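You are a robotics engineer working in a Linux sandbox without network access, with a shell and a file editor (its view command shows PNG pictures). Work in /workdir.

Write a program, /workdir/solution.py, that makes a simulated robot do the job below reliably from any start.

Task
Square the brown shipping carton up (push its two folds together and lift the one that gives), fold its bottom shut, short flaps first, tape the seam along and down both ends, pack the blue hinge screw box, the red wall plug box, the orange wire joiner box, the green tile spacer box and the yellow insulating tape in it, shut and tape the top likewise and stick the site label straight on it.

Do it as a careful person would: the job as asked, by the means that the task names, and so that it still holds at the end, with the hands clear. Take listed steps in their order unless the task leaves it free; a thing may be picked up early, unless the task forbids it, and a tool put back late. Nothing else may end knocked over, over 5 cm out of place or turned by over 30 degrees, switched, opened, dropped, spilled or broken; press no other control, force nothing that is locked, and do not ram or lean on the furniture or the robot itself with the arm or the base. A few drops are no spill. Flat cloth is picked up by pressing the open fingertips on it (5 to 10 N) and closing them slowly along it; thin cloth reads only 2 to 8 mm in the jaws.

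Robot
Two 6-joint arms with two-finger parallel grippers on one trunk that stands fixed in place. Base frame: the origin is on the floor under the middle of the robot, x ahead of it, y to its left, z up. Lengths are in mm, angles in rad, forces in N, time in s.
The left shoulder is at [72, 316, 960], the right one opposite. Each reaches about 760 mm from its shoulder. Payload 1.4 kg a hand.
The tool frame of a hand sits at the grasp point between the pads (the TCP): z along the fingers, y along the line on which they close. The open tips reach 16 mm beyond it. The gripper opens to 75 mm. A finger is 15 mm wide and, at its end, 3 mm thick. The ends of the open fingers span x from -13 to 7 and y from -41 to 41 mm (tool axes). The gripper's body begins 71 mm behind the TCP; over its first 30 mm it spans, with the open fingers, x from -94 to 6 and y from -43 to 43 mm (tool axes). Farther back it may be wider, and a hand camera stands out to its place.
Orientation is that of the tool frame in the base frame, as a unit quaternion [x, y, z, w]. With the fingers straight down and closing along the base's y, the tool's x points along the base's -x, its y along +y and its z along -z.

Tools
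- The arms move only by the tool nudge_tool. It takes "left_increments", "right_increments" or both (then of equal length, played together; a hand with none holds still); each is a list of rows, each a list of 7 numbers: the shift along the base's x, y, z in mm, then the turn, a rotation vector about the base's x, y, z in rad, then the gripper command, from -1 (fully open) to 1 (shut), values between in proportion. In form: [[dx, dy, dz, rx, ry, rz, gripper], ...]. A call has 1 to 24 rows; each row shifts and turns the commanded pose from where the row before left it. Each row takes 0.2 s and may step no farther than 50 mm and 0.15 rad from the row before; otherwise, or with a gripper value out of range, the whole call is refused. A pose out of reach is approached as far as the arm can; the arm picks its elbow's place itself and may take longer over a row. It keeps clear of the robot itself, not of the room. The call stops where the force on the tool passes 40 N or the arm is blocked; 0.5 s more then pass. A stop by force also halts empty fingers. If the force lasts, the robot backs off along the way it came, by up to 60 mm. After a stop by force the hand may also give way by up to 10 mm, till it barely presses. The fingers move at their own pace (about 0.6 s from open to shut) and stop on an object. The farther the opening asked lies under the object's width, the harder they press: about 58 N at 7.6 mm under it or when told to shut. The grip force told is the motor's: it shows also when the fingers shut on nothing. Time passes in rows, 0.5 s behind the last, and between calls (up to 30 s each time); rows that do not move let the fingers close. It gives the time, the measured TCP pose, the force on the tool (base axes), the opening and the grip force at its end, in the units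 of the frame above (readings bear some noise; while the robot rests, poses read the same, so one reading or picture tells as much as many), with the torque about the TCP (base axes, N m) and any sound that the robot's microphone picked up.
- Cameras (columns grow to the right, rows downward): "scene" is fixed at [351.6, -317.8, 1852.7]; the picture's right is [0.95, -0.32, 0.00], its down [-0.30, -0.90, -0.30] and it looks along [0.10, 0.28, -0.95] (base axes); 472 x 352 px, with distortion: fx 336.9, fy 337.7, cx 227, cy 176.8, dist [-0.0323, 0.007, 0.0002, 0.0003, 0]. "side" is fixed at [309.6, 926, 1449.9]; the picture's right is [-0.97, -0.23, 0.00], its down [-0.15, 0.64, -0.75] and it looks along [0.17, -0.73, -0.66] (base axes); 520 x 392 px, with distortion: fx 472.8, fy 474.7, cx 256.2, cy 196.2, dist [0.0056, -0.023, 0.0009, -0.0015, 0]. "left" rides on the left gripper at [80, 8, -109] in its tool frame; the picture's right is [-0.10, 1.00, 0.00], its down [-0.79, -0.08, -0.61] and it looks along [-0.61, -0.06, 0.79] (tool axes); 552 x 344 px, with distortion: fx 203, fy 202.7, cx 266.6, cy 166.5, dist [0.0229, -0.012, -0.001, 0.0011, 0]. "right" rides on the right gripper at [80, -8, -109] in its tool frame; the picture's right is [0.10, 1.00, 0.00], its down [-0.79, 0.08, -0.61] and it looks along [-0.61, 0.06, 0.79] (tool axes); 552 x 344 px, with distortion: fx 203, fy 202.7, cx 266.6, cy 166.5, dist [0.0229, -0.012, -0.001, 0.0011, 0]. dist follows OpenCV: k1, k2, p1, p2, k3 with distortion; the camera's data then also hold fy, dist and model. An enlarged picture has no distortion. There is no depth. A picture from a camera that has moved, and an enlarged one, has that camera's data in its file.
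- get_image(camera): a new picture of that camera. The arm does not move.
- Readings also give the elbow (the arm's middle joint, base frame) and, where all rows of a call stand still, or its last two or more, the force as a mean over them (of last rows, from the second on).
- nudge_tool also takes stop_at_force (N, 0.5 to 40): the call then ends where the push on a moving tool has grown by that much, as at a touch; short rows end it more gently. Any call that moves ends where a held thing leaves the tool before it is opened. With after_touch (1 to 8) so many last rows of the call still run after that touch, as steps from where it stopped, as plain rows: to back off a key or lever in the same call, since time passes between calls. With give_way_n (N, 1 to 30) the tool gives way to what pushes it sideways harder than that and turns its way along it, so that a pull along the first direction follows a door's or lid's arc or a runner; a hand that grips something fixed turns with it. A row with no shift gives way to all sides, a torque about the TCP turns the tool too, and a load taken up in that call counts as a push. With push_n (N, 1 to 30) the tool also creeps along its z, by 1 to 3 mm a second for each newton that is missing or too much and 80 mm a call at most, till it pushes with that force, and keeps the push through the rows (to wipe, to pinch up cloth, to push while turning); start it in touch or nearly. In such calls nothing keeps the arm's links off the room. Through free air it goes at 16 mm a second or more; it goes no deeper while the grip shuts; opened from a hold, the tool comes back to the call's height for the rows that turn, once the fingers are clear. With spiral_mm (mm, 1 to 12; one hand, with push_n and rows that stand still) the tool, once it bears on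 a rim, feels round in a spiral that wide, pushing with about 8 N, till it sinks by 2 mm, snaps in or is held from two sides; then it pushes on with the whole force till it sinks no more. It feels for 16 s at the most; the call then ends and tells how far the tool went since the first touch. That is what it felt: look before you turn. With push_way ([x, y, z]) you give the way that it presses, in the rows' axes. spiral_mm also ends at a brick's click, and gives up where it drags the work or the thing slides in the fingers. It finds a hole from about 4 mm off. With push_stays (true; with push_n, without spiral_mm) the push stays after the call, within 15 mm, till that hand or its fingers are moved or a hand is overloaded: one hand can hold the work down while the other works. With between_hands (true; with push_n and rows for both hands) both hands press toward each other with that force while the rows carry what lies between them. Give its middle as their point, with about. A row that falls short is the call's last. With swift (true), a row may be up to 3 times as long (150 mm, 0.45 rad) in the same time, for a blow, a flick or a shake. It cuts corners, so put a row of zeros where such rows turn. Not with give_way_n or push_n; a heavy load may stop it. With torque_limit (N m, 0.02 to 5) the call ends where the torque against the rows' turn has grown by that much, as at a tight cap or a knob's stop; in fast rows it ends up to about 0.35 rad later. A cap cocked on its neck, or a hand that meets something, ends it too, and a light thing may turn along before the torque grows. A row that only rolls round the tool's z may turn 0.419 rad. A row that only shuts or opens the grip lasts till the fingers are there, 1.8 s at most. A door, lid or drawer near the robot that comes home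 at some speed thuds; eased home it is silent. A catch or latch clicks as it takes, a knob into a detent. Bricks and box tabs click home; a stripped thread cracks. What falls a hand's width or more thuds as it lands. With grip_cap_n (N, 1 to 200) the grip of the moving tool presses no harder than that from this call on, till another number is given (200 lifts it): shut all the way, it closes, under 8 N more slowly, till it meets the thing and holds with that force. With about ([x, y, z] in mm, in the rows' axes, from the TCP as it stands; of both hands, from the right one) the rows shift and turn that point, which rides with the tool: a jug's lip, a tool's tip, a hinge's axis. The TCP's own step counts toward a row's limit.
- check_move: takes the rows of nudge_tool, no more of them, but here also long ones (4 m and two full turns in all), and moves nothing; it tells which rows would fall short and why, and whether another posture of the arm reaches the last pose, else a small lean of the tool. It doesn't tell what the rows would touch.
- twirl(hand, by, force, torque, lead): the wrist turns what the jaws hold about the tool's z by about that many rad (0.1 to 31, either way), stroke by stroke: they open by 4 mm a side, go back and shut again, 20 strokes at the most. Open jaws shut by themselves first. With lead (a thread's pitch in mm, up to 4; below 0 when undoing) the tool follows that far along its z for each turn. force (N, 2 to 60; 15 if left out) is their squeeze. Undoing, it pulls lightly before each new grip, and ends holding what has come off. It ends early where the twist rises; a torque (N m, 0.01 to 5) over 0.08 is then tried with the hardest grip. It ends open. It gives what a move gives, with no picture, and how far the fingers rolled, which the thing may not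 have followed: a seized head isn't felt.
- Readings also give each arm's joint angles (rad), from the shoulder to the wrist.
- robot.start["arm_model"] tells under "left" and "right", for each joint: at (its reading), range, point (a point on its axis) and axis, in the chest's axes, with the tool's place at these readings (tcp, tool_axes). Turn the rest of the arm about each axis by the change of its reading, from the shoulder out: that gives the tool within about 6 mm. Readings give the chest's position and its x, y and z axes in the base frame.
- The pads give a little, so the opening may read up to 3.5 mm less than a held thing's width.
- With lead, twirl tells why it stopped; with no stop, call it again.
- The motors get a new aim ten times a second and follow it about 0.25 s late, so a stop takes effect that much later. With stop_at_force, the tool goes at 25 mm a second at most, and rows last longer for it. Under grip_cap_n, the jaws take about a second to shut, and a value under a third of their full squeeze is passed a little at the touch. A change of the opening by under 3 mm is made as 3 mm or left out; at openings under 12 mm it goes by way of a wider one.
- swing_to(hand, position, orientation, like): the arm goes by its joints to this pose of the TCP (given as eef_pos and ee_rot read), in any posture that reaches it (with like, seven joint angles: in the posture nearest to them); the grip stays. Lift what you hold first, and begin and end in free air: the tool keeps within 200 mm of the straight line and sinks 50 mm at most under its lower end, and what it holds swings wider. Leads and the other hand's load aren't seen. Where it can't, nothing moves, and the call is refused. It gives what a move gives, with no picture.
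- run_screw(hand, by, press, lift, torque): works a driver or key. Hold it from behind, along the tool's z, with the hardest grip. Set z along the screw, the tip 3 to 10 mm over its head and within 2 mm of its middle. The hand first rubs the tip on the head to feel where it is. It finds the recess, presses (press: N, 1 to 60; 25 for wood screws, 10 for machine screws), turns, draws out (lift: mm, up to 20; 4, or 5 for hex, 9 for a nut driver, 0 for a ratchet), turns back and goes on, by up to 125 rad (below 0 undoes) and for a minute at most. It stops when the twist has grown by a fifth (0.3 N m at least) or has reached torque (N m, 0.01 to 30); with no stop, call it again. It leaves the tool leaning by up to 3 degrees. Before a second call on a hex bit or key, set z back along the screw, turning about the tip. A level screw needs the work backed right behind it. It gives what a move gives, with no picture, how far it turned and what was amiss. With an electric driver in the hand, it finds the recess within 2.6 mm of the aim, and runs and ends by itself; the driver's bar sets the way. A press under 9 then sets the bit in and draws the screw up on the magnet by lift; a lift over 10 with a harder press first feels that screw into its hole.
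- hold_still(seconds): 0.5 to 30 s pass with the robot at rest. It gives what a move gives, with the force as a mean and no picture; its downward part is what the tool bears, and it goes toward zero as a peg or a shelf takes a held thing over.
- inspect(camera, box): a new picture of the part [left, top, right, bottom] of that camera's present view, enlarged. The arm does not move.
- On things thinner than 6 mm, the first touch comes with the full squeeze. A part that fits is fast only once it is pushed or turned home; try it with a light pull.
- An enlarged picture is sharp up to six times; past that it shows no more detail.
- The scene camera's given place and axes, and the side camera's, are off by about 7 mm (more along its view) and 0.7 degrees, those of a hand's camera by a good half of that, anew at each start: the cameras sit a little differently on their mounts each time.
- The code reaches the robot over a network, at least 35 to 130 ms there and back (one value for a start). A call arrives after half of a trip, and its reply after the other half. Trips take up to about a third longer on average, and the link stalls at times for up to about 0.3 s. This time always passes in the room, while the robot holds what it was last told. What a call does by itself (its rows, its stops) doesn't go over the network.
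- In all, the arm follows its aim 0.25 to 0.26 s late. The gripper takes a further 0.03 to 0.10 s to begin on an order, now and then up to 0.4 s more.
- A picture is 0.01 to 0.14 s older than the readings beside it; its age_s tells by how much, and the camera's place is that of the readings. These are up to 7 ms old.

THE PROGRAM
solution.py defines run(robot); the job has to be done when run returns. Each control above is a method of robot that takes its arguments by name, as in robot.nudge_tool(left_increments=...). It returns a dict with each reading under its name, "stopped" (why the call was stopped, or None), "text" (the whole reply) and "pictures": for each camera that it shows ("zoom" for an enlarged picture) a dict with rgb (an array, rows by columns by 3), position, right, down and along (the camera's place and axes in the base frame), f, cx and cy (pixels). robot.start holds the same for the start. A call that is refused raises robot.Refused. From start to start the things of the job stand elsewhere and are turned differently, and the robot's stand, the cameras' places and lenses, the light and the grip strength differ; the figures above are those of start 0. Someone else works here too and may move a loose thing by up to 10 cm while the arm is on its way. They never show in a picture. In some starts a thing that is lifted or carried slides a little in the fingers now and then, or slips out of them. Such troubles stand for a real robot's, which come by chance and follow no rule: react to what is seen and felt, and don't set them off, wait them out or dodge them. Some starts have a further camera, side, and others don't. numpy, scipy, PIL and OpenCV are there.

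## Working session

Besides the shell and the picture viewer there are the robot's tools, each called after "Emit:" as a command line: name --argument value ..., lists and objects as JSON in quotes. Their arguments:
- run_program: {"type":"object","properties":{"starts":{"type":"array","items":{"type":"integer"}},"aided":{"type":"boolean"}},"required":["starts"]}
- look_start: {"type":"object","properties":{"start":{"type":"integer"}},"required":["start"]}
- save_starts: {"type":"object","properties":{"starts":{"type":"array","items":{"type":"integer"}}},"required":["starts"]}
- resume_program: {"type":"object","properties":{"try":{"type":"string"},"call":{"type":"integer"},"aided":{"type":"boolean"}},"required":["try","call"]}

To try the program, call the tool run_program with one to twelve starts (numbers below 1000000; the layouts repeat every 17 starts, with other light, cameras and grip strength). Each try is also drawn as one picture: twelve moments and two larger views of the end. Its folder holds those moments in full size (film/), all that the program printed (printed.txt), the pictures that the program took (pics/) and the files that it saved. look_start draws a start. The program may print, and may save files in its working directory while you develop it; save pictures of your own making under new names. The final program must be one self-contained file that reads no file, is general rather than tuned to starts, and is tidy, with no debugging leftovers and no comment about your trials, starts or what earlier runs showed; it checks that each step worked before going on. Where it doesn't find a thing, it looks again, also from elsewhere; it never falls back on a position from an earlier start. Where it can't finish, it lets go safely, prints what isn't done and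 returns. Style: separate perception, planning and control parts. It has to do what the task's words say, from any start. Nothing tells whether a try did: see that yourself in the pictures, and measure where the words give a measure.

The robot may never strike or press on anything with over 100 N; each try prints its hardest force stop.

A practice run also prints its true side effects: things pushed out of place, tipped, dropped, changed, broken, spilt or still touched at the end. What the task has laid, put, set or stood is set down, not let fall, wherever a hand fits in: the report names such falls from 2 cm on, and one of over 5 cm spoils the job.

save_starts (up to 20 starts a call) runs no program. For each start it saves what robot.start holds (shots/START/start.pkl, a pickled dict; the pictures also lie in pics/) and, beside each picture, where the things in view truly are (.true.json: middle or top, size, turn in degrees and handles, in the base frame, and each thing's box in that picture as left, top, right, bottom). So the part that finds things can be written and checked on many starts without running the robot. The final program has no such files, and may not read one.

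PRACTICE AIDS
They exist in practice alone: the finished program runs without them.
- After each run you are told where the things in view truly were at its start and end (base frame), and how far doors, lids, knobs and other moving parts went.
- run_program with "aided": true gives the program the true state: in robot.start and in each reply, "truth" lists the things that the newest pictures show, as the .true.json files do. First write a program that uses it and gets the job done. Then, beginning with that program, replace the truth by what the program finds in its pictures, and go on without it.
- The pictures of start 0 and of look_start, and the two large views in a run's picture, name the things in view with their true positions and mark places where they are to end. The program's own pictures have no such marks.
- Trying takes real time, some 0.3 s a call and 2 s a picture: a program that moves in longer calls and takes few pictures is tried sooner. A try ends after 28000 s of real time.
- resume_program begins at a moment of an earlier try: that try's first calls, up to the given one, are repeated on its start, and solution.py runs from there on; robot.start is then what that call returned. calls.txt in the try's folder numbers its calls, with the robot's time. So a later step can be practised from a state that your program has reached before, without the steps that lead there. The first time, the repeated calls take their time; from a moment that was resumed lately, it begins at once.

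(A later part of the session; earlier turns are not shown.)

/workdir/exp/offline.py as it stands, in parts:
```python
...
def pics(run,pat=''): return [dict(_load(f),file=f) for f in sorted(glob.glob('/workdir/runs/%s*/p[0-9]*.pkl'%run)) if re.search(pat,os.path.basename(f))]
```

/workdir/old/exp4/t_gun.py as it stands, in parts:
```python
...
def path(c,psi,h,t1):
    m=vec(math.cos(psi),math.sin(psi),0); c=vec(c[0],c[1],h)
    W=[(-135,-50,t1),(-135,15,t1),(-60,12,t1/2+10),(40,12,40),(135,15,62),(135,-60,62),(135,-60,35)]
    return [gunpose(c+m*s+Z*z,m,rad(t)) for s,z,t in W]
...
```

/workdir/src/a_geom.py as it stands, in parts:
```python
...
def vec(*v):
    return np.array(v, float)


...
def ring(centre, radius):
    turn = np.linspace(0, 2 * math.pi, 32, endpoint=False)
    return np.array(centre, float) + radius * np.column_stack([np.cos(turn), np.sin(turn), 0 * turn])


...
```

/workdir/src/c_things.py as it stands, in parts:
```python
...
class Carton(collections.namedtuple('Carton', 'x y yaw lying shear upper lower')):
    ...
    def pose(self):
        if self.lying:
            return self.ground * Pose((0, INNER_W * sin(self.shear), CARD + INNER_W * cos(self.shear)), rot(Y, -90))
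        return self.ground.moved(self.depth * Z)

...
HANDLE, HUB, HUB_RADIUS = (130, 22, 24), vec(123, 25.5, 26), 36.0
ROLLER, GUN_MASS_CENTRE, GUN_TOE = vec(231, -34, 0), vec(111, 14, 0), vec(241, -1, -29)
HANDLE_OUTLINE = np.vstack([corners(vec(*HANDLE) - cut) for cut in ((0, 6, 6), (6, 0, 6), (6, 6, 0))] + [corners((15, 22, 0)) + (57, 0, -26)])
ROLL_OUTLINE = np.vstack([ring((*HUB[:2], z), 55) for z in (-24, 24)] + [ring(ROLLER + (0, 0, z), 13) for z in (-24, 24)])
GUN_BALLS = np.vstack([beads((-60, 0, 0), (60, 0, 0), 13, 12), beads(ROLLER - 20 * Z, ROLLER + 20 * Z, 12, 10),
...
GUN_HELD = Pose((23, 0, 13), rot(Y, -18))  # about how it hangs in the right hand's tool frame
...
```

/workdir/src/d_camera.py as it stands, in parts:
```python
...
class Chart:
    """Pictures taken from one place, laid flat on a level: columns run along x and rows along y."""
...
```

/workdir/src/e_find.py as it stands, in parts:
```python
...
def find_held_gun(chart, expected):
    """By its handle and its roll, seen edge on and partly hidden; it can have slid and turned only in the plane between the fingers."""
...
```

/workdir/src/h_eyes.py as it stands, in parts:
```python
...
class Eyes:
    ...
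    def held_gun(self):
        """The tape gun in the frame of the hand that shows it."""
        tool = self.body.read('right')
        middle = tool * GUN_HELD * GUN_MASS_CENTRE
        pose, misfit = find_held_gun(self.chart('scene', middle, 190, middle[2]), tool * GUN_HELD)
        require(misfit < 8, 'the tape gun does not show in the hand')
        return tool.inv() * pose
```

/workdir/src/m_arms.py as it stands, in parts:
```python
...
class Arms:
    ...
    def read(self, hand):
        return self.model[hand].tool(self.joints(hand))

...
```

View /workdir/v/a.png

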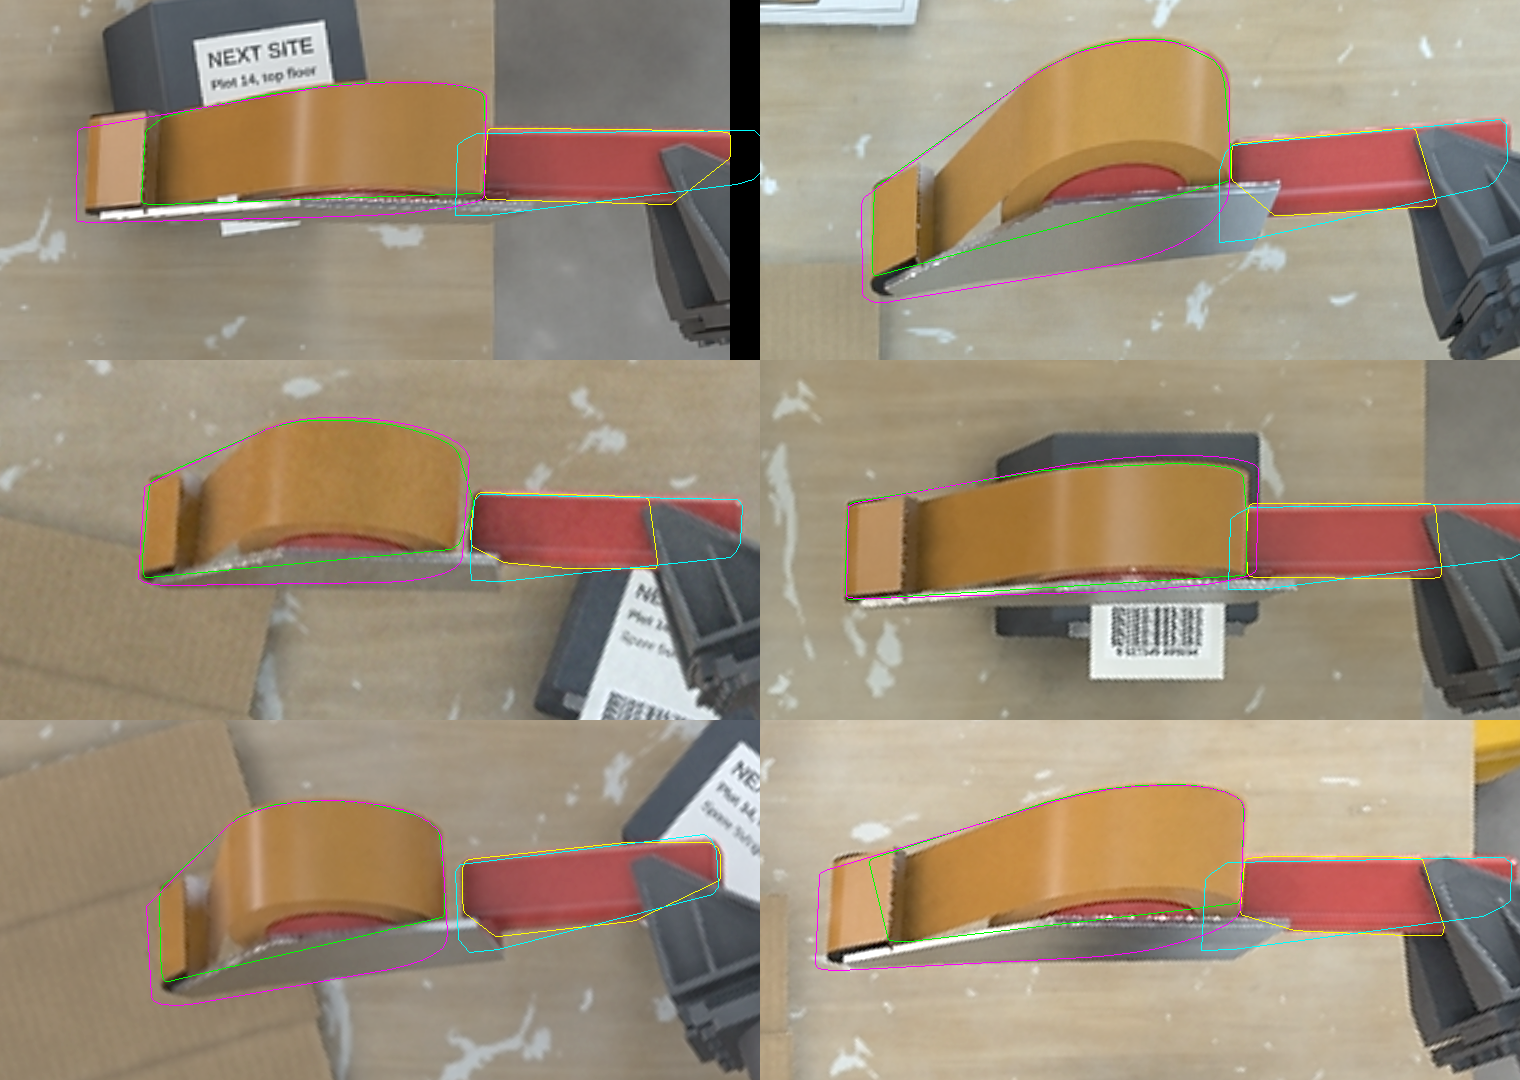

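```bash
cd /workdir; export OMP_NUM_THREADS=1; cat > exp/t13.py <<'E'
exec(open('/workdir/exp/offline.py').read())
D=[]
for run in sorted(glob.glob('/workdir/runs/075*')):
    for a in [a for a in pics(os.path.basename(run),'held_gun_scene') if os.path.basename(run)+'/' in a['file']][:3]:
        tool=a['tools']['right']; g=tool*GUN_HELD; c=g*GUN_MASS_CENTRE; D.append((Chart([a['view']],c[:2]-190,c[:2]+190,c[2],1.0),g,a['truth']['red tape gun']))
for r,x,rr,hw in ((55,123,13,24),(52,123,13,24),(50,123,13,24),(52,125,13,24),(53,126,13,24),(50,123,13,25),(48,123,13,24),(50,125,14,24)):
    ROLL_OUTLINE=np.vstack([ring((x,HUB[1],z),r) for z in (-hw,hw)]+[ring(ROLLER+(0,0,z),rr) for z in (-hw,hw)])
    R=[]
    for ch,g,t in D:
        f=find_held_gun(ch,g); R.append((*(f.pose.p-t['handles'][0]),*(f.pose*vec(93,17,0)-t['centre']),f.misfit*10))
    R=np.array(R); print(r,x,rr,hw,R.mean(0),R.std(0))
E
python3 exp/t13.py
```

```text
55 123 13 24 [ 3.7  5.9 -0.1  2.2  5.5  0.4 21.3] [1.9 2.9 1.5 2.  2.9 1.7 1.4]
52 123 13 24 [ 3.7  3.7  0.3  3.   3.3  0.7 20. ] [1.9 2.1 1.4 1.7 2.1 1.5 1.8]
50 123 13 24 [ 3.6  2.3  0.5  3.5  1.9  1.  19.6] [1.9 1.6 1.5 1.5 1.7 1.5 1.9]
52 125 13 24 [ 3.7  2.4  0.5  3.   2.   1.  19.6] [1.8 1.7 1.5 1.7 1.7 1.5 1.8]
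53 126 13 24 [ 3.7  2.4  0.5  2.8  2.   1.  19.7] [1.8 1.7 1.5 1.8 1.7 1.5 1.7]
50 123 13 25 [ 3.7  2.3  0.5  3.2  1.9  1.  20.4] [1.8 1.6 1.5 1.6 1.7 1.5 1.7]
48 123 13 24 [ 3.6  1.   0.7  4.1  0.6  1.2 19.7] [1.9 1.6 1.5 1.5 1.6 1.6 1.8]
50 125 14 24 [ 3.6  1.1  0.7  3.4  0.7  1.2 19.8] [1.8 1.8 1.5 1.6 1.8 1.6 1.6]
```

```bash
cd /workdir; grep -n "^def \|^class " src/p_steps.py src/k_poses.py src/q_run.py | awk -F: '{printf "%s:%s:%s; ", substr($1,5,1),$2,substr($3,5)}' | sed 's/([^)]*)//g'; echo; cat src/n_work.py src/q_run.py
```

```text
p:9:find_flat_carton; p:15:look_round; p:45:things_found; p:52:slide_flat_carton; p:66:flat_carton_placed; p:70:pin_lower_layer; p:89:square_up; p:114:squared; p:118:stand_up; p:136:standing; p:140:carry_by_short_flaps; p:154:take_by_end_walls; p:161:pliable; p:166:put_on_site; p:180:on_site; p:189:swing_over; p:206:swung_over; p:216:fold_short_flap; p:232:short_flap_folded; p:236:fold_long_flaps; p:275:long_flaps_folded; p:285:note_gun_held; p:290:measure_gun; p:296:sight_gun; p:310:grip_gun; p:322:take_gun; p:333:gun_in_hand; p:337:roll; p:342:tape_right_half; p:362:tape_left_half; p:383:put_gun_back; p:401:gun_put_back; p:405:tape_shut; p:420:taped; p:436:note_goods; p:444:search_goods; p:450:approach_goods; p:469:pick_up; p:482:set_down; p:503:pack; p:512:packed; p:527:sight_label; p:540:stick_label; p:573:labelled; k:16:touch, tip=TIP); k:21:wobble; k:26:flap_axes; k:31:on_flap; k:38:flat_site; k:58:on_flat_carton); k:64:wedge); k:69:at_right_fold, lean=0.2); k:73:raising_wall); k:79:on_top_flap; k:85:astride_top_flap; k:89:before_top_flap; k:93:tipping_up; k:104:on_standing_flap; k:109:on_end_wall; k:115:stopping; k:120:on_short_flap; k:127:folding_short_flap; k:133:bridging; k:140:on_far_flap_end; k:148:on_far_flap; k:152:on_near_flap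; k:160:palm); k:179:gun_grip; k:183:opening_for_gun; k:189:gun_place; k:199:tilting_gun; k:205:hoisting_gun; k:210:lowering_gun; k:219:rolling, azimuth=0.0, skew=0.0); k:226:left_end_skew; k:235:label_place; k:239:on_label_end; k:244:label_approach; k:255:on_label; k:272:slots; k:277:goods_balls; k:285:grips; k:293:setting_down; k:300:plan_taking; k:317:clearing; k:325:plan_packing; q:6:for_one; q:10:closing; q:31:let_go; q:48:run; 


# ======================================================================================
# CONTROL: what all steps share
# ======================================================================================
Step = collections.namedtuple('Step', 'name act done')
# Each hand's side of the table, and the places on it that the hand looks at when it seeks a thing.
AREA = {'left': ((150, -120), (850, 680)), 'right': ((150, -750), (850, -150))}
LOOKOUTS = {'left': ((330, 300), (420, 420), (440, 200), (600, 420), (600, 220)), 'right': ((350, -470), (500, -470), (450, -280), (630, -400))}


class Work:
    """The robot at its table: its arms, its eyes, and what it knows of the things."""

    def __init__(self, robot):
        self.arms, self.room = Arms(robot), Room()
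        self.eyes = Eyes(robot, self.arms)
        self.guesses, self.carton_seen_at = [], None
        self.gun_home, self.untaped, self.attempt = None, (), 0

    def space(self, hand, boxes=None):
        boxes = self.room.boxes() if boxes is None else boxes
        return Space(self.arms.model[hand], self.arms.outline(hand), boxes, self.arms.balls(OTHER[hand]))

    def travel(self, hand, goal, boxes=None):
        """Takes a hand to a pose, or its arm to joint angles, round all that is in the way."""
        start, end = self.arms.joints(hand), self.arms.model[hand].joints(goal) if isinstance(goal, Pose) else goal
        require(joint_margin(end) > -0.05, 'the %s hand does not reach there' % hand)
        if np.abs(end - start).max() > 0.03 or isinstance(goal, Pose):
            self.arms.go(hand, self.space(hand, boxes).poses(start, end), step=48, turn=8.4)

    def look(self, hand, points, normal=Z, enlarged=True):
        """Takes a hand to where it sees points on a face well, and gives a picture of them."""
        self.travel(hand, self.space(hand).viewpoint(self.eyes.lenses[hand], points + 3 * normal, normal, self.arms.moves))
        return self.eyes.picture(hand, np.vstack([points + 15, points - 15]) if enlarged else None)

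    def see(self, hand, points, normal=Z):
        """An enlarged picture of points on a face: by the scene camera if it has them in plain sight, else by the hand."""
        eye = self.eyes.scene.p
        if unit(eye - points[0]) @ normal > 0.6 and in_sight(eye, points + 3 * normal, self.room.boxes(), self.eyes.hidden()).all():
            return self.eyes.picture('scene', np.vstack([points + 15, points - 15]))
        return self.look(hand, points, normal)

    def sweep(self, hand, *known):
        """Pictures of a hand's side of the table: those known or the scene camera's, then the hand's from one place after another."""
        if not known:
            self.stand_back(PARKED)
        yield from known or [self.eyes.survey()]
        for x, y in LOOKOUTS[hand]:
            yield [self.look(hand, lattice(160, 160) + (x, y, LABEL_Z), enlarged=False)]

    def search(self, hand, finder, z, *known):
        """Where a thing is on that hand's side of the table, or None."""
        found = NOT_SEEN
        for views in self.sweep(hand, *known):
            found = best_of([found, finder(Chart(views, *AREA[hand], z))])
            if found.misfit < WELL_SEEN:
                break
        return found.pose if found.misfit < 2 * WELL_SEEN else None

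    def stand_back(self, posture=READY):
        """Takes the hands out of the work, the higher one first; the hand with the tape gun has its own place."""
        for hand in sorted(HANDS, key=lambda hand: -self.arms.read(hand).p[2]):
            self.travel(hand, self.arms.model[hand].joints(GUN_REST) if hand == 'right' and self.arms.load[hand] else posture)

    def expect(self, *cartons):
        """Notes the states that the carton may be in next; the first is the one aimed at."""
        self.guesses = list(dict.fromkeys((*cartons, self.room.carton)))

    def suppose(self, carton):
        """Plans from now on round the carton in that state."""
        self.room.carton = carton

    def carton(self, stand_back=True):
        """The carton as it is now; looked at anew if the arms have moved since."""
        if self.carton_seen_at != self.arms.moves:
            if stand_back:
                self.stand_back()
            self.room.carton = self.eyes.carton(self.guesses or [self.room.carton])
            self.guesses, self.carton_seen_at = [], self.arms.moves
        return self.room.carton

    def recover(self):
        """Forgets what has slipped from the fingers, lets go of what is not carried, and stands back."""
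        arms = self.arms
        arms.move({hand: arms.read(hand) for hand in HANDS}, loose=True)
        arms.load = {hand: load if arms.width(hand) > 10 else None for hand, load in arms.load.items()}
        arms.grip({hand: min(75, arms.width(hand) + 15) for hand in HANDS if not arms.load[hand] and arms.width(hand) > 1})
        for hand in sorted(HANDS, key=lambda hand: -arms.read(hand).p[2]):
            if self.space(hand).clearance(arms.joints(hand)) < 12:
                arms.go(hand, self.space(hand).way_out(arms.read(hand)), step=15, loose=True)
        self.stand_back()

    def carry_out(self, step, tries=4):
        """Does a step unless it is done, checks it, and tries again where it did not work."""
        complaint = None
        for attempt in range(tries + 1):
            try:
                if complaint:
                    self.recover()
                if step.done(self):
                    return
                if attempt < tries:
                    complaint, self.attempt = None, attempt
                    step.act(self)
            except Trouble as trouble:
                complaint = str(trouble)
        raise Trouble(complaint or '%s did not work' % step.name)


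# ======================================================================================
# CONTROL: the job
# ======================================================================================
def for_one(name, act, done, which):
    return Step(name, lambda w: act(w, which), lambda w: done(w, which))


def closing(end):
    """The steps that fold and tape one end of the carton."""
    return [PLACING, for_one("folding the %s's left flap" % end, fold_short_flap, short_flap_folded, 'left'),
            PLACING, for_one("folding the %s's right flap" % end, fold_short_flap, short_flap_folded, 'right'),
            PLACING, Step("folding the %s's long flaps" % end, fold_long_flaps, long_flaps_folded),
            Step('taping the %s' % end, tape_shut, taped)]


STEPS = [Step('finding the things', look_round, things_found),
         Step('sliding the flat carton within reach', slide_flat_carton, flat_carton_placed),
         Step('squaring the carton up', square_up, squared),
         Step('standing it bottom up', stand_up, standing),
         *closing('bottom'),
         Step('laying it down', swing_over, swung_over),
         Step('standing it upright', stand_up, standing),
         PLACING,
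         *(for_one('packing the ' + goods.name, pack, packed, goods) for goods in GOODS),
         *closing('top'),
         Step('sticking the label on', stick_label, labelled)]


def let_go(w):
    """Sets down what the hands still hold and takes them out of the work."""
    def set_goods_down():
        if w.arms.load['left']:
            set_down(w, w.arms.load['left'].goods, clearing(w.room, w.arms.load['left'].goods))

    def set_gun_down():
        if w.arms.load['right']:
            put_gun_back(w)

    for act in (w.recover, set_goods_down, set_gun_down, w.stand_back):
        try:
            act()
        except Trouble as trouble:
            print('While letting go: %s.' % trouble)


def run(robot):
    w = Work(robot)
    for index, step in enumerate(STEPS):
        try:
            w.carry_out(step)
        except Trouble as trouble:
            print('Gave up at %s: %s.' % (step.name, trouble))
            print('Not done: %s.' % '; '.join(dict.fromkeys(step.name for step in STEPS[index:])))
            break
    let_go(w)
```

```bash
cd /workdir; sed -i 's/ring((\*HUB\[:2\], z), 55) for z in (-24, 24)\] + \[ring(ROLLER + (0, 0, z), 13)/ring((*HUB[:2], z), 50) for z in (-24, 24)] + [ring(ROLLER + (0, 0, z), 14)/' src/c_things.py; sed -i "s/require(misfit < 8, 'the tape gun does not show/require(misfit < WELL_SEEN, 'the tape gun does not show/" src/h_eyes.py; grep -n "ROLL_OUTLINE =" src/c_things.py; sed -n 278,432p src/p_steps.py; sed -n 165,232p src/k_poses.py; cat src/m_arms.py
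```

```text
83:ROLL_OUTLINE = np.vstack([ring((*HUB[:2], z), 50) for z in (-24, 24)] + [ring(ROLLER + (0, 0, z), 14) for z in (-24, 24)])

# ======================================================================================
# CONTROL: taping
# ======================================================================================
PUT_CAP, TAKE_CAP = 12, 9


def note_gun_held(w, held):
    w.arms.load['right'], w.room.gun = Load(held, placed(GUN_BALLS, held), held * GUN_MASS_CENTRE, GUN_WEIGHT), None
    return held


def measure_gun(w):
    """Shows the gun to the scene camera, to see how it sits in the hand now."""
    w.travel('right', GUN_SHOWN)
    return note_gun_held(w, w.eyes.held_gun())


def sight_gun(w):
    """Hovers over the gun and looks at it, till it is where it was expected."""
    w.arms.grip({'right': 75})
    for _ in range(4):
        aimed = w.room.gun = w.room.gun or w.search('right', find_gun, TABLE_Z)
        require(aimed, 'the tape gun is not to be found')
        w.travel('right', gun_grip(aimed).moved(120 * Z))
        found = find_gun(w.eyes.chart('right', aimed * vec(60, 0, 0), 260))
        w.room.gun = found.pose if found.misfit < 2 * WELL_SEEN else None
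        if w.room.gun and norm(w.room.gun.p - aimed.p) < 20 and w.room.gun.angle_to(aimed) < 10:
            return w.room.gun
    raise Trouble('the tape gun is not to be made out from the hand')


def grip_gun(w, gun, force):
    arms, grip = w.arms, gun_grip(gun)
    arms.grip({'right': opening_for_gun(w.room, gun)})
    arms.go('right', grip.moved(38 * Z), step=20)
    arms.settle('right', grip.moved(38 * Z))
    arms.shift('right', -38 * Z, step=10)
    require(arms.read('right').p[2] < grip.p[2] + 10, "the fingers do not get down round the tape gun's handle")
    arms.settle('right', grip, 2.0)
    arms.grip({'right': 0}, cap=force, rows=4)
    require(16 < arms.width('right') < 27, "the tape gun's handle is not between the fingers")


def take_gun(w):
    """Takes the gun lightly by the end of its handle and lifts it till it hangs; then grips it hard."""
    gun = sight_gun(w)
    w.gun_home = w.gun_home or gun_place(w.room, gun)
    grip_gun(w, gun, TAKE_CAP)
    w.arms.go('right', hoisting_gun(gun), step=14, turn=5)
    w.arms.grip({'right': 0}, cap=200, rows=3)
    note_gun_held(w, GUN_HELD)
    w.arms.shift('right', 40 * Z)


def gun_in_hand(w):
    return w.arms.load['right'] is not None and 16 < w.arms.width('right') < 27


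def roll(w, K, *stations, step=12.0, **slant):
    """Takes the gun's roller through stations (y, z, lean, force)."""
    w.arms.go('right', [rolling(K, w.arms.load['right'].pose, *station, **slant) for station in stations], step=step)


def tape_right_half(w, shift):
    """The left hand presses the flaps shut while the gun runs along the seam to the right and down that end."""
    arms, carton, held = w.arms, w.carton(), measure_gun(w)
    K, shut, down = carton.pose.moved(shift), carton.but(upper=FOLDED), -6.5 * Z
    arms.grip({'left': PALM_OPENING})
    w.travel('left', palm(K, 38, 85, -45, 85))
    w.expect(shut)
    arms.go('left', [palm(K, 38, 85, -45, height, -press * Z) for height, press in ((50, 3), (25, 7), (0, 15))], step=12)
    w.suppose(shut)
    w.travel('right', rolling(K, held, 28, TOP + 35, 50))
    roll(w, K, (28, TOP + 12, 50), (28, TOP + 12, 50, down))
    roll(w, K, (-110, TOP + 12, 55, down))
    roll(w, K, (-110, TOP + 20, 58), (-END - 20, TOP + 12, 62), (-END - 18, TOP - 20, 65))
    roll(w, K, (-END - 12, TOP - 20, 65), (-END - 12, TOP - 20, 65, 6 * Y))
    roll(w, K, (-END - 12, TOP - 55, 65, 6 * Y), step=8)
    roll(w, K, (-END - 16, TOP - 55, 65), (-END - 70, TOP - 40, 45), (-END - 90, TOP + 70, 30), step=25)
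    arms.go('left', [palm(K, 38, 85, -45, 0, -4 * Z), palm(K, 38, 85, -45, 60)], step=20)
    w.travel('right', GUN_REST)


def tape_left_half(w, shift):
    """The left hand anchors the carton while the gun runs up the left end and on along the seam."""
    arms, K, held, down = w.arms, w.carton().pose.moved(shift), measure_gun(w), -7 * Z
    require(w.room.carton.upper == FOLDED, 'the tape does not hold the flaps down')
    arms.grip({'left': PALM_OPENING})
    w.travel('left', palm(K, -66, 0, -25, 30))
    arms.go('left', palm(K, -66, 0, -25, 0, -20 * Z).touch_first(), step=12)
    skew = left_end_skew(w.space('right', []), K, held)
    w.travel('right', rolling(K, held, END + 35, TOP - 46, 3, azimuth=5, skew=skew))
    arms.go('left', palm(K, -66, 0, -25, 0, vec(0, 3.5, -20)))
    roll(w, K, (END + 12, TOP - 48, 3), (END + 12, TOP - 48, 3, -6.5 * Y), azimuth=5, skew=skew)
    roll(w, K, (END + 12, TOP - 16, 3, -6.5 * Y), step=8, azimuth=5, skew=skew)
    roll(w, K, (END + 20, TOP - 16, 8), (END + 18, TOP + 22, 18), azimuth=8, skew=skew)
    roll(w, K, (112, TOP + 22, 25), azimuth=8)
    roll(w, K, (112, TOP + 12, 25), (112, TOP + 12, 25, down), azimuth=8)
    roll(w, K, (15, TOP + 12, 25, down), azimuth=8)
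    roll(w, K, (15, TOP + 45, 25), (-190, TOP + 60, 25), step=25)
    arms.go('left', [palm(K, -66, 0, -25, 0, -3 * Z), palm(K, -66, 0, -25, 40)], step=20)
    w.travel('right', GUN_REST)


def put_gun_back(w):
    """Stands the gun on its toe, loosens the grip and lets it swing back till it lies; if it lies already, draws it home."""
    arms, home = w.arms, w.gun_home
    if arms.load['right']:
        standing, swing = lowering_gun(home, measure_gun(w))
        w.travel('right', standing.moved(50 * Z))
        arms.go('right', standing, step=12)
        arms.load['right'], w.room.gun = None, home
        arms.grip({'right': 0}, cap=PUT_CAP, rows=3)
        arms.go('right', swing, step=14, turn=5)
    else:
        gun, w.room.gun = w.room.gun, home
        grip_gun(w, gun, 200)
        arms.go('right', [gun_grip(at).moved(up * Z).pushing(2 * Z, at.p) for at, up in ((gun, 4), (home, 4), (home, 0))], step=8, turn=2.5)
    arms.grip({'right': opening_for_gun(w.room, home)})
    arms.shift('right', 90 * Z)


def gun_put_back(w):
    return not w.arms.load['right'] and norm(sight_gun(w) * HUB - w.gun_home * HUB) < 30 and w.room.gun.angle_to(w.gun_home) < 12


def tape_shut(w):
    """Takes the gun, runs it over each half of the seam that lacks tape, and puts it back."""
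    shift = wobble(w.attempt, 5)
    w.carry_out(PLACING)
    w.carry_out(Step('taking the tape gun', take_gun, gun_in_hand))
    try:
        for hand in w.untaped:
            (tape_left_half if hand == 'left' else tape_right_half)(w, shift)
    except Trouble:
        w.recover()
        raise
    finally:
        w.carry_out(Step('putting the tape gun back', put_gun_back, gun_put_back))


def taped(w):
    """Whether all of the seam and both ends show tape; notes the halves that do not."""
    carton = w.carton()

    def shown(hand):
        K, (seam, leg) = carton.pose, tape_cells(carton.pose, hand)
        return all(shows_tape(w.see(hand, np.vstack([cells + x * K.R[:, 0] for x in (-42, 0, 42)]), normal), K, cells)
                   for cells, normal in ((seam, Z), (leg, SIDE[hand] * K.R[:, 1])))

    w.untaped = [hand for hand in ('right', 'left') if carton.upper != FOLDED or not shown(hand)]
    return not w.untaped




# ======================================================================================
# PLANNING: the tape gun and the label
# ======================================================================================
GUN_GRIP = vec(-29, 0, 7)  # where on its handle the gun is taken
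PADS = vec(-3, 0, 6)       # where in the tool frame it pivots between the fingers
# The gun's slope, raised on its toe, and the hand's pitch. While the gun is steep the hand hardly turns, lest it drag the toe along.
GUN_SWING = ((0, 90), (4, 90), (11, 88), (19, 80), (26, 70), (33, 55), (39, 36), (45, 19), (52, 9), (60, 2), (69, -3))
GUN_REST = Pose((470, -400, 1110), heading(2))
GUN_SHOWN = Pose((440, -490, 970), rot(X, 80) @ rot(Y, 90)) * GUN_HELD.inv()
LABEL_GRIP = -40.0


def gun_grip(gun):
    return gun * Pose(GUN_GRIP, heading(90))


def opening_for_gun(room, gun):
    """As wide as the things beside the gun's handle allow."""
    others = Obstacles(room.boxes(without=('gun',)))
    return next((width for width in (44, 40, 36) if others.clearance(placed(hand_balls(width), gun_grip(gun))) > 8), 32)


def gun_place(room, gun):
    """Where to put the gun back: where it lay, or a little aside where that leaves the hand more room."""
    others = Obstacles(room.boxes(without=('gun',)))

    def ease(place):
        return min(20, others.clearance(placed(hand_balls(44), gun_grip(place))), others.clearance(placed(GUN_BALLS, place)))

    return max((gun * Pose(aside * Y) for aside in range(-18, 19, 3)), key=lambda place: ease(place) - norm(place.p - gun.p) / 4)


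def tilting_gun(lying, pivot, slope, pitch, borne):
    """The right hand's pose that has the gun, which pivots about a point of its own, raised on its toe."""
    point, axes = lying.turned(rot(lying.R[:, 1], slope), lying * GUN_TOE) * pivot, heading(pitch, lying.yaw)
    return Pose(point - axes @ PADS, axes).pushing(borne * Z, point)


def hoisting_gun(gun):
    """The right hand's way that raises the lightly held handle and turns under it, till the gun hangs from the fingers."""
    return [tilting_gun(gun, gun.inv() * gun_grip(gun) * PADS, slope, pitch, 2.3 + slope / 60) for slope, pitch in GUN_SWING[1:]]


def lowering_gun(home, held):
    """The way back: the hand's pose that stands the gun on its toe, and those that lay it down."""
    pivot, bend = held.inv() * PADS, deg(math.atan2(held.R[0, 0], held.R[2, 0]))
    first = np.clip(64 - bend, -4, 12)
    return (tilting_gun(home, pivot, bend + first, first, 0),
            [tilting_gun(home, (pivot[0], 0, np.interp(slope, (0, 60), (-2, pivot[2]))), slope, max(pitch, first), 0.6)
             for slope, pitch in GUN_SWING[::-1] if slope < bend + first - 3])


def rolling(K, held, y, z, lean, force=(0, 0, 0), azimuth=0.0, skew=0.0):
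    """The right hand's pose that has the gun's roller over the seam at y, z; its handle leans to the right, and back by `skew`."""
    gun = touch(K, (0, y, z), rot(Y, -skew) @ rot(Z, azimuth) @ rot(X, lean) @ rot(Y, 90), force, ROLLER)
    tool = gun * held.inv()
    return Pose(tool.p, tool.R, gun.loads)


def left_end_skew(space, K, held):
    """The skew that leaves the right arm the most reach and the most room while the gun runs up the left end."""
    def ease(skew):
        joints = [space.arm.joints(rolling(K, held, END + y, TOP + z, 3, azimuth=5, skew=skew)) for y, z in ((35, -46), (12, -16))]
        return min(min(space.clearance(q), 100 * joint_margin(q)) for q in joints)

    return max(range(-9, 18, 2), key=ease)


# ======================================================================================
# CONTROL: moving the arms
# ======================================================================================
# What a hand carries: the thing's pose, balls round it and its centre of mass, all in the tool frame, and its weight.
Load = collections.namedtuple('Load', 'pose balls centre weight goods', defaults=[None])
ROWS_PER_CALL = 24


class Arms:
    """Turns paths of true tool poses into calls of nudge_tool, and the robot's readings into true poses."""

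    def __init__(self, robot):
        self.robot, self.reply, self.moves = robot, robot.start, 0
        self.model = {hand: Arm(hand) for hand in HANDS}
        self.load = dict.fromkeys(HANDS)
        self.sent = {hand: self.reported(hand) for hand in HANDS}  # the aim that the robot has
        self.goal = {hand: self.read(hand) for hand in HANDS}      # the true pose that this aim is meant to give
        self.opening = {hand: self.width(hand) for hand in HANDS}

    def reported(self, hand):
        return Pose(self.reply[hand + '_eef_pos'], Rotation.from_quat(self.reply[hand + '_ee_rot']).as_matrix())

    def joints(self, hand):
        return np.delete(np.array(self.reply[hand + '_joint angles'], float), 2)

    def read(self, hand):
        return self.model[hand].tool(self.joints(hand))

    def tip(self, hand):
        return self.read(hand) * TIP

    def width(self, hand):
        return self.reply[hand + '_grip_width']

    def outline(self, hand):
        fingers = hand_balls(round(self.width(hand)))
        return np.vstack([fingers, self.load[hand].balls]) if self.load[hand] else fingers

    def balls(self, hand):
        return self.model[hand].balls(self.joints(hand), self.outline(hand))

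    def aim_for(self, hand, pose):
        load = self.load[hand]
        return self.model[hand].command(pose.pushing(load.weight * Z, pose * load.centre) if load else pose)

    def increments(self, aims):
        """The arguments of nudge_tool that lead through one aim per row."""
        def row(hand, a, b):
            grip = max(-1, 1 - 2 * self.opening[hand] / 75)
            return [round(float(v), 5) for v in (*(b.p - a.p), *log_rot(b.R @ a.R.T), grip)]

        return {hand + '_increments': [row(hand, a, b) for a, b in zip([self.sent[hand]] + path, path)] for hand, path in aims.items()}

    def within_reach(self, aims):
        """The rows up to the first that the robot would not let an arm reach."""
        short = re.findall(r'fall short: row (\d+)', self.robot.check_move(**self.increments(aims))['text'])
        count = min(map(int, short), default=ROWS_PER_CALL + 1) - 1
        return {hand: path[:count] or [self.sent[hand]] for hand, path in aims.items()}, bool(short)

    def play(self, aims, loose=False, **options):
        """Sends one aim per row for each hand. With `loose`, the fingers may lose touch with what is between them."""
        part, cut_short = self.within_reach({hand: path[:ROWS_PER_CALL] for hand, path in aims.items()})
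        if cut_short and max(norm(part[hand][-1].p - aims[hand][-1].p) for hand in aims) > 25:
            self.goal.update({hand: self.read(hand) for hand in aims})
            raise Trouble('a move is out of reach')
        self.reply = self.robot.nudge_tool(**self.increments(part), **options)
        self.moves += 1
        stopped, row = self.reply['stopped'], re.search(r'in row (\d+)', self.reply['text'])
        self.sent.update({hand: self.reported(hand) if stopped else part[hand][-1] for hand in aims})
        if stopped and loose and row and 'left the tool' in stopped:
            self.play(self.in_rows({hand: path[int(row.group(1)):] or path[-1:] for hand, path in aims.items()}, 30, 7), loose, **options)
        elif stopped:
            self.goal.update({hand: self.read(hand) for hand in aims})
            raise Trouble('the move was stopped: ' + stopped)
        elif not cut_short and max(map(len, aims.values())) > ROWS_PER_CALL:
            self.play({hand: path[ROWS_PER_CALL:] for hand, path in aims.items()}, loose, **options)

    def in_rows(self, aims, step, turn):
        """Straight lines through the aims, cut into rows; the hands reach their aims together."""
        rows, at = {hand: [] for hand in aims}, {hand: self.sent[hand] for hand in aims}
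        for leg in range(max(len(path) for path in aims.values())):
            to = {hand: path[min(leg, len(path) - 1)] for hand, path in aims.items()}
            n = max(1, math.ceil(max(max(norm(to[h].p - at[h].p) / step, at[h].angle_to(to[h]) / turn) for h in aims)))
            for hand in aims:
                rows[hand] += [at[hand].blend(to[hand], (i + 1) / n) for i in range(n)]
            at = to
        return rows

    def move(self, goals, step=30.0, turn=7.0, **options):
        """Takes each hand in `goals` to its pose, or through its list of poses, by `step` mm and `turn` degrees a row."""
        goals = {hand: path if isinstance(path, list) else [path] for hand, path in goals.items()}
        self.goal.update({hand: path[-1] for hand, path in goals.items()})
        aims = {hand: [self.aim_for(hand, pose) for pose in path] for hand, path in goals.items()}
        self.play(self.in_rows(aims, step, turn), **options)

    def go(self, hand, goal, **options):
        self.move({hand: goal}, **options)

    def shift(self, hand, by, **options):
        self.go(hand, self.goal[hand].moved(by), **options)

    def settle(self, hand, pose, within=1.0):
        """Takes up what the joints' friction leaves between the hand and a pose in free air that it has been sent to."""
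        for _ in range(3):
            miss = pose.p - self.read(hand).p
            if norm(miss) > within:
                require(norm(self.goal[hand].p + miss - pose.p) < 20, 'something is in the way of the %s hand' % hand)
                self.shift(hand, miss)

    def go_on(self, hand, path, **options):
        """Goes on through the poses, aiming off by as much as the hand has trailed its goal so far."""
        miss = self.goal[hand].p - self.read(hand).p
        self.go(hand, [pose.moved(np.clip(miss, -7, 7)) for pose in path], **options)

    def wait(self, seconds):
        self.reply = self.robot.hold_still(seconds=seconds)

    def grip(self, openings, cap=None, rows=1):
        """Opens or shuts the fingers to these openings in mm; `cap` limits their squeeze from now on."""
        if cap or any(self.opening[hand] != opening for hand, opening in openings.items()):
            self.opening.update(openings)
            self.play({hand: [self.sent[hand]] * rows for hand in openings}, loose=True, **({'grip_cap_n': cap} if cap else {}))
```

```bash
cd /workdir; cat exp/g11.py; for s in 3 15 16; do echo == $s; grep -n -i -B2 -A3 "left the tool\|trouble" runs/075_start$s/printed.txt | cut -c1-260 | head -24; done
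```

```text
LAST_STEP = 0
def hstr(h): return 'x %.0f zc %.1f pitch %.1f' % (h.p[0], h.p[2] - h.p[0] * h.R[2, 0] / h.R[0, 0], -deg(math.atan2(h.R[2, 0], h.R[0, 0])))
_held = Eyes.held_gun
def _held2(s):
    try: return _held(s)
    except Trouble: return GUN_HELD
Eyes.held_gun = _held2
def after_step(w, i):
    global TAKE_CAP
    A = w.arms; report_things(w)
    for TAKE_CAP in (9, 12, 9, 12, 9):
        w.carry_out(Step('take', take_gun, gun_in_hand)); home = w.gun_home
        held = measure_gun(w)
        put_gun_back(w)
        g = sight_gun(w)
        log('RESULT cap %d: %s | off home %s %.1f' % (TAKE_CAP, hstr(held), fmt(g * HUB - home * HUB), wrap(g.yaw - home.yaw)))
== 3
== 15
== 16
```

```bash
cd /workdir; ls runs/075_start3 | head -8; cat lg; for s in 3 15 16; do echo == $s; ./lg 075_start$s 0 99 . | grep -n -i -B3 -A3 "left the tool\|trouble\|STOP" | cut -c1-240 | head -24; done
```

```text
calls.txt
ck_0.0_10985.pkl
film
film.png
hist.pkl
log.txt
p0005_survey_scene.pkl
p0006_survey_scene.pkl
#!/usr/bin/env python3
"""lg [run|-] [first step] [last step] [regex]: the log of a run"""
import sys,glob,re,os
a=sys.argv[1:]+[None]*4
runs=sorted(glob.glob('/workdir/runs/*'),key=lambda s:(int(os.path.basename(s).split('_')[0]),s))
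if a[0] in(None,'-'): a[0]=os.path.basename(runs[-1]).split('_')[0]
n,_,st=a[0].partition('_')
for r in runs:
    b=os.path.basename(r)
    if int(b.split('_')[0])!=int(n) or (st and b.split('start')[1]!=st): continue
    print('#####',b); step=-1; lo=int(a[1] or -1); hi=int(a[2] or (a[1] if a[1] else 99))
    for l in open(r+'/log.txt'):
        m=re.match(r'== (\d+)',l)
        if m: step=int(m.group(1))
        if lo<=step<=hi and re.search(a[3] or '',l): print(l.rstrip().replace('-0 ','0 ').replace('-0)','0)'))
== 3
== 15
== 16
```

```bash
cd /workdir; for s in 3 15 16; do echo == $s; grep -n -i -B3 -A3 "left the tool\|trouble\|STOP" runs/075_start$s/log.txt | cut -c1-240 | head -24; done; sed -n 60,187p src/z_dev.py
```

```text
== 3
33-#84 take_gun:8 R(621 -390 1033) e(-2 -1 -6) F(-1 0 -5) w21.8
34-#86 measure_gun:2 R(451 -512 976) e(0 0 2) F(-2 1 -3) w21.8
35-#89 measure_gun:2 R(451 -513 977) e(1 -0 3) F(1 -0 -3) w21.8
36:   !! TROUBLE at held_gun:5 the tape gun does not show in the hand
37-#92 put_gun_back:5 R(618 -393 1042) e(-1 -3 -7) F(-2 -1 -5) w21.8
38-#94 put_gun_back:6 R(618 -392 1004) e(-1 -2 5) F(0 -1 -3) w21.8
39-#96 put_gun_back:8 R(618 -392 1005) e(-1 -2 5) F(0 0 -3) w22.0
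--
51-#120 grip_gun:5 R(425 -435 762) e(1 -0 4) F(-0 0 1) w44.9
52-#122 grip_gun:8 R(424 -435 760) e(-0 -1 2) F(1 -0 0) w22.0
53-#124 take_gun:5 R(531 -417 946) e(-101 -19 -54) F(1 0 -1) w22.0
54:#126 take_gun:5 R(632 -402 1034) e(1 -4 34) F(-1 0 0) w0.0 stopped in row 10 (right hand): the held thing left the tool; the commanded pose is now the measured one
55-#128 recover:3 L(87 511 1012) e(2 -1 -1) F(-0 2 1) w75.0 R(632 -403 1034) e(-0 -1 0) F(0 1 0) w0.0
56-#130 recover:9 R(284 -509 1064) e(2 2 -2) F(0 0 -1) w0.0
57-#132 recover:9 L(291 516 1067) e(-0 -2 -2) F(1 0 1) w75.0
--
63-#153 sweep:6 R(436 -445 978) e(-2 -1 1) F(-3 1 -2) w75.0
64-#156 sweep:6 R(337 -259 951) e(1 -0 1) F(3 -0 2) w75.0
65-#159 sweep:6 R(505 -315 1005) e(-2 -0 0) F(-2 0 -2) w75.0
66:   !! TROUBLE at sight_gun:5 the tape gun is not to be found
67-#162 recover:3 L(88 514 1013) e(1 -0 -1) F(1 1 1) w75.0 R(505 -315 1006) e(1 -0 1) F(1 0 0) w75.0
68-#164 recover:9 L(291 517 1066) e(-0 0 -3) F(-2 -0 -3) w75.0
69-#166 recover:9 R(283 -512 1067) e(1 -1 1) F(1 -1 1) w75.0
--
== 15
29-#76 grip_gun:5 R(410 -374 763) e(2 2 3) F(2 -0 -1) w44.0
30-#78 grip_gun:7 R(408 -375 759) e(1 1 2) F(0 -0 1) w44.0
31-#80 grip_gun:8 R(407 -376 757) e(1 -0 1) F(0 -0 0) w22.1
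32:#82 take_gun:5 R(485 -376 914) e(-133 0 -85) F(-1 0 0) w9.5 stopped in row 16 (right hand): the held thing left the tool; the commanded pose is now the measured one
33-#84 recover:3 L(82 514 1012) e(1 1 -1) F(0 -0 0) w75.0 R(485 -376 914) e(-0 0 -0) F(-1 -0 -1) w0.0
34-#86 recover:9 L(286 517 1065) e(-4 -0 -6) F(-1 -1 -1) w75.0
35-#88 recover:9 R(285 -514 1065) e(1 0 -1) F(0 2 -4) w0.0
--
49-#118 take_gun:6 R(624 -406 993) e(-3 -0 -7) F(-1 0 -4) w21.8
50-#120 take_gun:8 R(624 -405 1034) e(-2 1 -5) F(-0 -0 -6) w21.8
51-#122 measure_gun:2 R(453 -510 974) e(2 2 -0) F(-1 2 -3) w21.8
52:   !! TROUBLE at held_gun:5 the tape gun does not show in the hand
53-#125 measure_gun:2 R(452 -512 974) e(1 0 0) F(1 -0 -3) w21.8
54:   !! TROUBLE at held_gun:5 the tape gun does not show in the hand
55-#128 put_gun_back:5 R(613 -379 1042) e(-1 -3 -7) F(-1 0 -4) w21.8
56-#130 put_gun_back:6 R(614 -378 999) e(-0 -2 -0) F(0 0 -2) w21.8
57-#132 put_gun_back:8 R(614 -378 999) e(-1 -2 -0) F(-0 -0 -4) w22.1
--
73-#164 take_gun:6 R(617 -385 996) e(-1 -1 -3) F(-0 -1 -3) w21.8
74-#166 take_gun:8 R(619 -385 1032) e(1 -1 -8) F(-0 0 -7) w21.8
75-#168 measure_gun:2 R(450 -512 975) e(-1 1 1) F(1 0 -3) w21.8
76:   !! TROUBLE at held_gun:5 the tape gun does not show in the hand
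77-#171 measure_gun:2 R(450 -512 975) e(-1 1 1) F(-1 -0 -3) w21.8
78:   !! TROUBLE at held_gun:5 the tape gun does not show in the hand
== 16
33-#84 take_gun:6 R(640 -359 998) e(-2 -2 -1) F(-2 -0 -3) w21.9
34-#86 take_gun:8 R(642 -358 1035) e(0 -1 -5) F(4 0 -5) w21.9
35-#88 measure_gun:2 R(450 -512 977) e(-0 1 3) F(2 -2 -5) w21.9
36:   !! TROUBLE at held_gun:5 the tape gun does not show in the hand
37-#91 measure_gun:2 R(450 -511 976) e(-0 1 2) F(-0 -0 -3) w21.9
38:   !! TROUBLE at held_gun:5 the tape gun does not show in the hand
39-#94 put_gun_back:5 R(636 -343 1039) e(-1 -0 -10) F(-0 -0 -3) w21.9
40-#96 put_gun_back:6 R(635 -343 999) e(-2 -0 -0) F(1 -1 -4) w21.9
41-#98 put_gun_back:8 R(636 -343 1000) e(-2 -1 1) F(1 -0 -2) w22.0
--
57-#130 take_gun:6 R(637 -352 994) e(-3 -0 -6) F(-1 -0 -3) w21.9
58-#132 take_gun:8 R(638 -353 1033) e(-2 -2 -7) F(1 0 -5) w21.9
59-#134 measure_gun:2 R(448 -512 974) e(-2 1 0) F(-1 1 -3) w21.9
60:   !! TROUBLE at held_gun:5 the tape gun does not show in the hand
61-#137 measure_gun:2 R(448 -512 976) e(-2 0 2) F(-0 -0 -4) w21.9
62:   !! TROUBLE at held_gun:5 the tape gun does not show in the hand
63-#140 put_gun_back:5 R(635 -342 1042) e(-2 1 -7) F(-2 1 -4) w21.9
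64-#142 put_gun_back:6 R(637 -343 999) e(-0 -0 -0) F(1 0 -3) w21.9
65-#144 put_gun_back:8 R(637 -342 1001) e(-0 0 2) F(-0 -0 -3) w22.0
--
79-#172 grip_gun:5 R(431 -361 763) e(-0 1 3) F(1 -1 1) w39.0
80-#174 grip_gun:7 R(429 -362 759) e(0 1 2) F(0 0 1) w39.0
81-#176 grip_gun:8 R(428 -362 758) e(-0 0 1) F(0 -0 0) w22.0
82:#178 take_gun:5 R(436 -363 808) e(-202 -11 -191) F(2 -0 -1) w9.3 stopped in row 5 (right hand): the held thing left the tool; the commanded pose is now the measured one
            return r
        return call
    def snap(self, name, cam='side', at=None, size=520):
        if cam not in self.start['pictures'] and cam not in self.cams: cam = 'scene'
        if cam in HANDS: p = self.get_image(camera=cam)['pictures'][cam]; v = View(p, self.w.eyes.place(cam))
        else:
            at = vec(*self.w.room.carton[:2], 850) if at is None else at
            p = self.inspect(camera=cam, box=View(self.cams[cam]).window(corners((size * .6,) * 3) + at))['pictures']['zoom']
            v = View(p, self.w.eyes.scene if cam == 'scene' else None)
        cv2.imwrite('s%04d_%s_%s.png' % (self.n, name.replace(':', '-'), cam), p['rgb'][..., ::-1])
        return v

def _dump(obj, name):
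    class P(pickle.Pickler):
        def persistent_id(self, o):
            if o is SPY: return 'robot'
            if isinstance(o, type) and globals().get(o.__name__) is o: return o.__name__
    import copyreg
    def enc(o):
        if o is SPY: return ('@robot',)
        if isinstance(o, tuple) and hasattr(o, '_fields'): return ('@nt', type(o).__name__, [enc(x) for x in o])
        if isinstance(o, tuple): return ('@t', [enc(x) for x in o])
        if isinstance(o, list): return [enc(x) for x in o]
        if isinstance(o, dict): return ('@d', [(enc(k), enc(v)) for k, v in o.items()])
        if globals().get(type(o).__name__) is type(o):
            if id(o) in memo: return ('@ref', id(o))
            memo[id(o)] = o
            return ('@o', type(o).__name__, id(o), {k: enc(v) for k, v in o.__dict__.items()})
        return o
    memo = {}
    pickle.dump(enc(obj), open(name, 'wb'))
def _load(name, robot=None):
    memo = {}
    def dec(o):
        if isinstance(o, list): return [dec(x) for x in o]
        if not isinstance(o, tuple): return o
        if o[0] == '@robot': return robot
        if o[0] == '@nt': return globals()[o[1]](*dec(o[2]))
        if o[0] == '@t': return tuple(dec(o[1]))
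        if o[0] == '@d': return {dec(k): dec(v) for k, v in o[1]}
        if o[0] == '@ref': return memo[o[1]]
        x = memo[o[2]] = object.__new__(globals()[o[1]]); x.__dict__.update({k: dec(v) for k, v in o[3].items()}); return x
    return dec(pickle.load(open(name, 'rb')))
def _key(r): return '%.1f_%d' % (r['time_s'], round(1000 * sum(abs(x) for h in HANDS for x in r[h + '_joint angles'])))

_picture = Eyes.picture
def _pic(self, camera, points=None):
    v = _picture(self, camera, points)
    _dump(dict(view=v, truth=SPY.truth, balls=self.hidden(), tools={h: self.body.read(h) for h in HANDS}, room=SPY.w.room, guesses=SPY.w.guesses,
               widths={h: self.body.width(h) for h in HANDS}), 'p%04d_%s_%s.pkl' % (SPY.n, where().split(':')[0], camera))
    return v
Eyes.picture = _pic
FITS = []; _fit = fit_carton
def fit_carton(*a, **k):
    r = _fit(*a, **k); FITS.append(r[1]); return r
_carton = Eyes.carton
def _see_carton(self, guesses, *a, **k):
    try: c = _carton(self, guesses, *a, **k)
    except Trouble:
        if 'carton' not in ASSIST: raise
        c = None
    t = SPY.carton(c.lower == FOLDED if c else guesses[0].lower == FOLDED)
    log('   SEEN', cfmt(c), ' TRUE', cfmt(t), 'fits', fmt(FITS[:4], 2), len(FITS), '%.2f' % max(FITS)); FITS.clear()
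    if t and min(t.upper) > 85: t = t.but(upper=FOLDED)
    if t and c and (norm(np.subtract(c[:2], t[:2])) > 8 or abs(c.yaw - t.yaw) > 2.5 or abs(c.shear - t.shear) > 4 or np.abs(np.subtract(c.upper, t.upper))[:2 if min(t.upper[:2]) > 35 else 4].max() > 10 or c.lying != t.lying):
        log('   !! carton seen wrongly'); c = None if 'carton' in ASSIST else c
    return c or t
Eyes.carton = _see_carton
_move = Arms.move
def _moved(self, goals, **k):
    at = where(); legs = [goals]
    if SLOW and re.search(SLOW, at) and sys._getframe(2).f_code.co_name != 'travel':
        G = {h: g if isinstance(g, list) else [g] for h, g in goals.items()}
        legs = [{h: g[min(i, len(g) - 1)] for h, g in G.items()} for i in range(max(map(len, G.values())))]
    for leg in legs:
        try: _move(self, leg, **k)
        finally:
            if SNAP and re.search(SNAP, at):
                for cam in SNAP_CAMS: SPY.snap(at, cam)
Arms.move = _moved
_require = require
def require(c, why):
    if not c: log('   !! TROUBLE at', where(), why)
    _require(c, why)
def report_things(w):
    T = SPY.truth; s = []
    for g, p in w.room.goods.items():
        t = T.get(g.name)
        if t: s.append('%s %s %.0f' % (g.name[:3], fmt(p.p - t['centre']), wrap(p.yaw - t['yaw'], 180)))
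    t = T.get('red tape gun')
    if t and w.room.gun: s.append('gun %s %.1f' % (fmt((w.room.gun * vec(90, 17, 0)) - t['centre']), wrap(w.room.gun.yaw - t['yaw'])))
    t = T.get('site label')
    if t and w.room.feeder: s.append('label %s %.1f' % (fmt(w.room.feeder.p - t['centre']), wrap(w.room.feeder.yaw - t['yaw'] - 90)))
    log('   THINGS', ', '.join(s), '| carton', cfmt(w.room.carton), 'TRUE', cfmt(SPY.carton()), '| board', w.room.board and fmt(w.room.board.p))
def after_step(w, i):
    if i == 0: report_things(w)
def before_all(w): pass
def _traced(i, step):
    def act(w):
        _dump((i, SPY.moved_at, w, SPY.truth, SPY.cams), 'ck_%s.pkl' % _key(w.arms.reply))
        log('== %d %s (resume at %d, t=%.0f)' % (i, step.name, SPY.moved_at, w.arms.reply['time_s']))
        try: step.act(w)
        except Trouble as e: log('   !! step failed:', e); w.room.carton and SPY.snap('fail', 'side', size=700); raise
        after_step(w, i)
    return step._replace(act=act)
def run(robot):
    global SPY
    SPY = Spy(robot); first = 0; t0 = time.process_time()
    found = sorted(glob.glob('/workdir/runs/*/ck_%s.pkl' % _key(robot.start)), key=os.path.getmtime) if robot.start['time_s'] > 0.5 else []
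    if found:
        first, SPY.n, w, T, SPY.cams = _load(found[0], SPY); SPY.truth = dict(T, **SPY.truth); SPY.moved_at = SPY.n; log('resumed from', found[0])
    else:
        w = Work(SPY); SPY.cams = {k: v for k, v in robot.start['pictures'].items() if k not in HANDS}
    SPY.w = w; i = first; w.room.__dict__.setdefault('packed', {}); w.__dict__.setdefault('attempt', 0); w.__dict__.setdefault('untaped', ('right', 'left'))
    if RENUMBER and found: first = i = RENUMBER
    try:
        before_all(w)
        for i, step in enumerate(STEPS):
            if first <= i <= LAST_STEP:
                if i in FORCE or (found and i == first): FORCE.discard(i); once = [False]; step = step._replace(done=lambda w, d=step.done, once=once: once.pop() if once else d(w))
                w.carry_out(_traced(i, step), TRIES)
        w.stand_back(); _dump((min(LAST_STEP, i) + 1, SPY.moved_at, w, SPY.truth, SPY.cams), 'ck_%s.pkl' % _key(w.arms.reply))
        log('== end (resume at %d)' % SPY.moved_at); print('reached the end, cpu %.0f' % (time.process_time() - t0))
    except Trouble as e:
        log('GAVE UP', e); print('gave up at', i, STEPS[i].name, e)
    except Exception:
        log(traceback.format_exc()); print(traceback.format_exc().splitlines()[-1])
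    pickle.dump(SPY.hist, open('hist.pkl', 'wb'))
```

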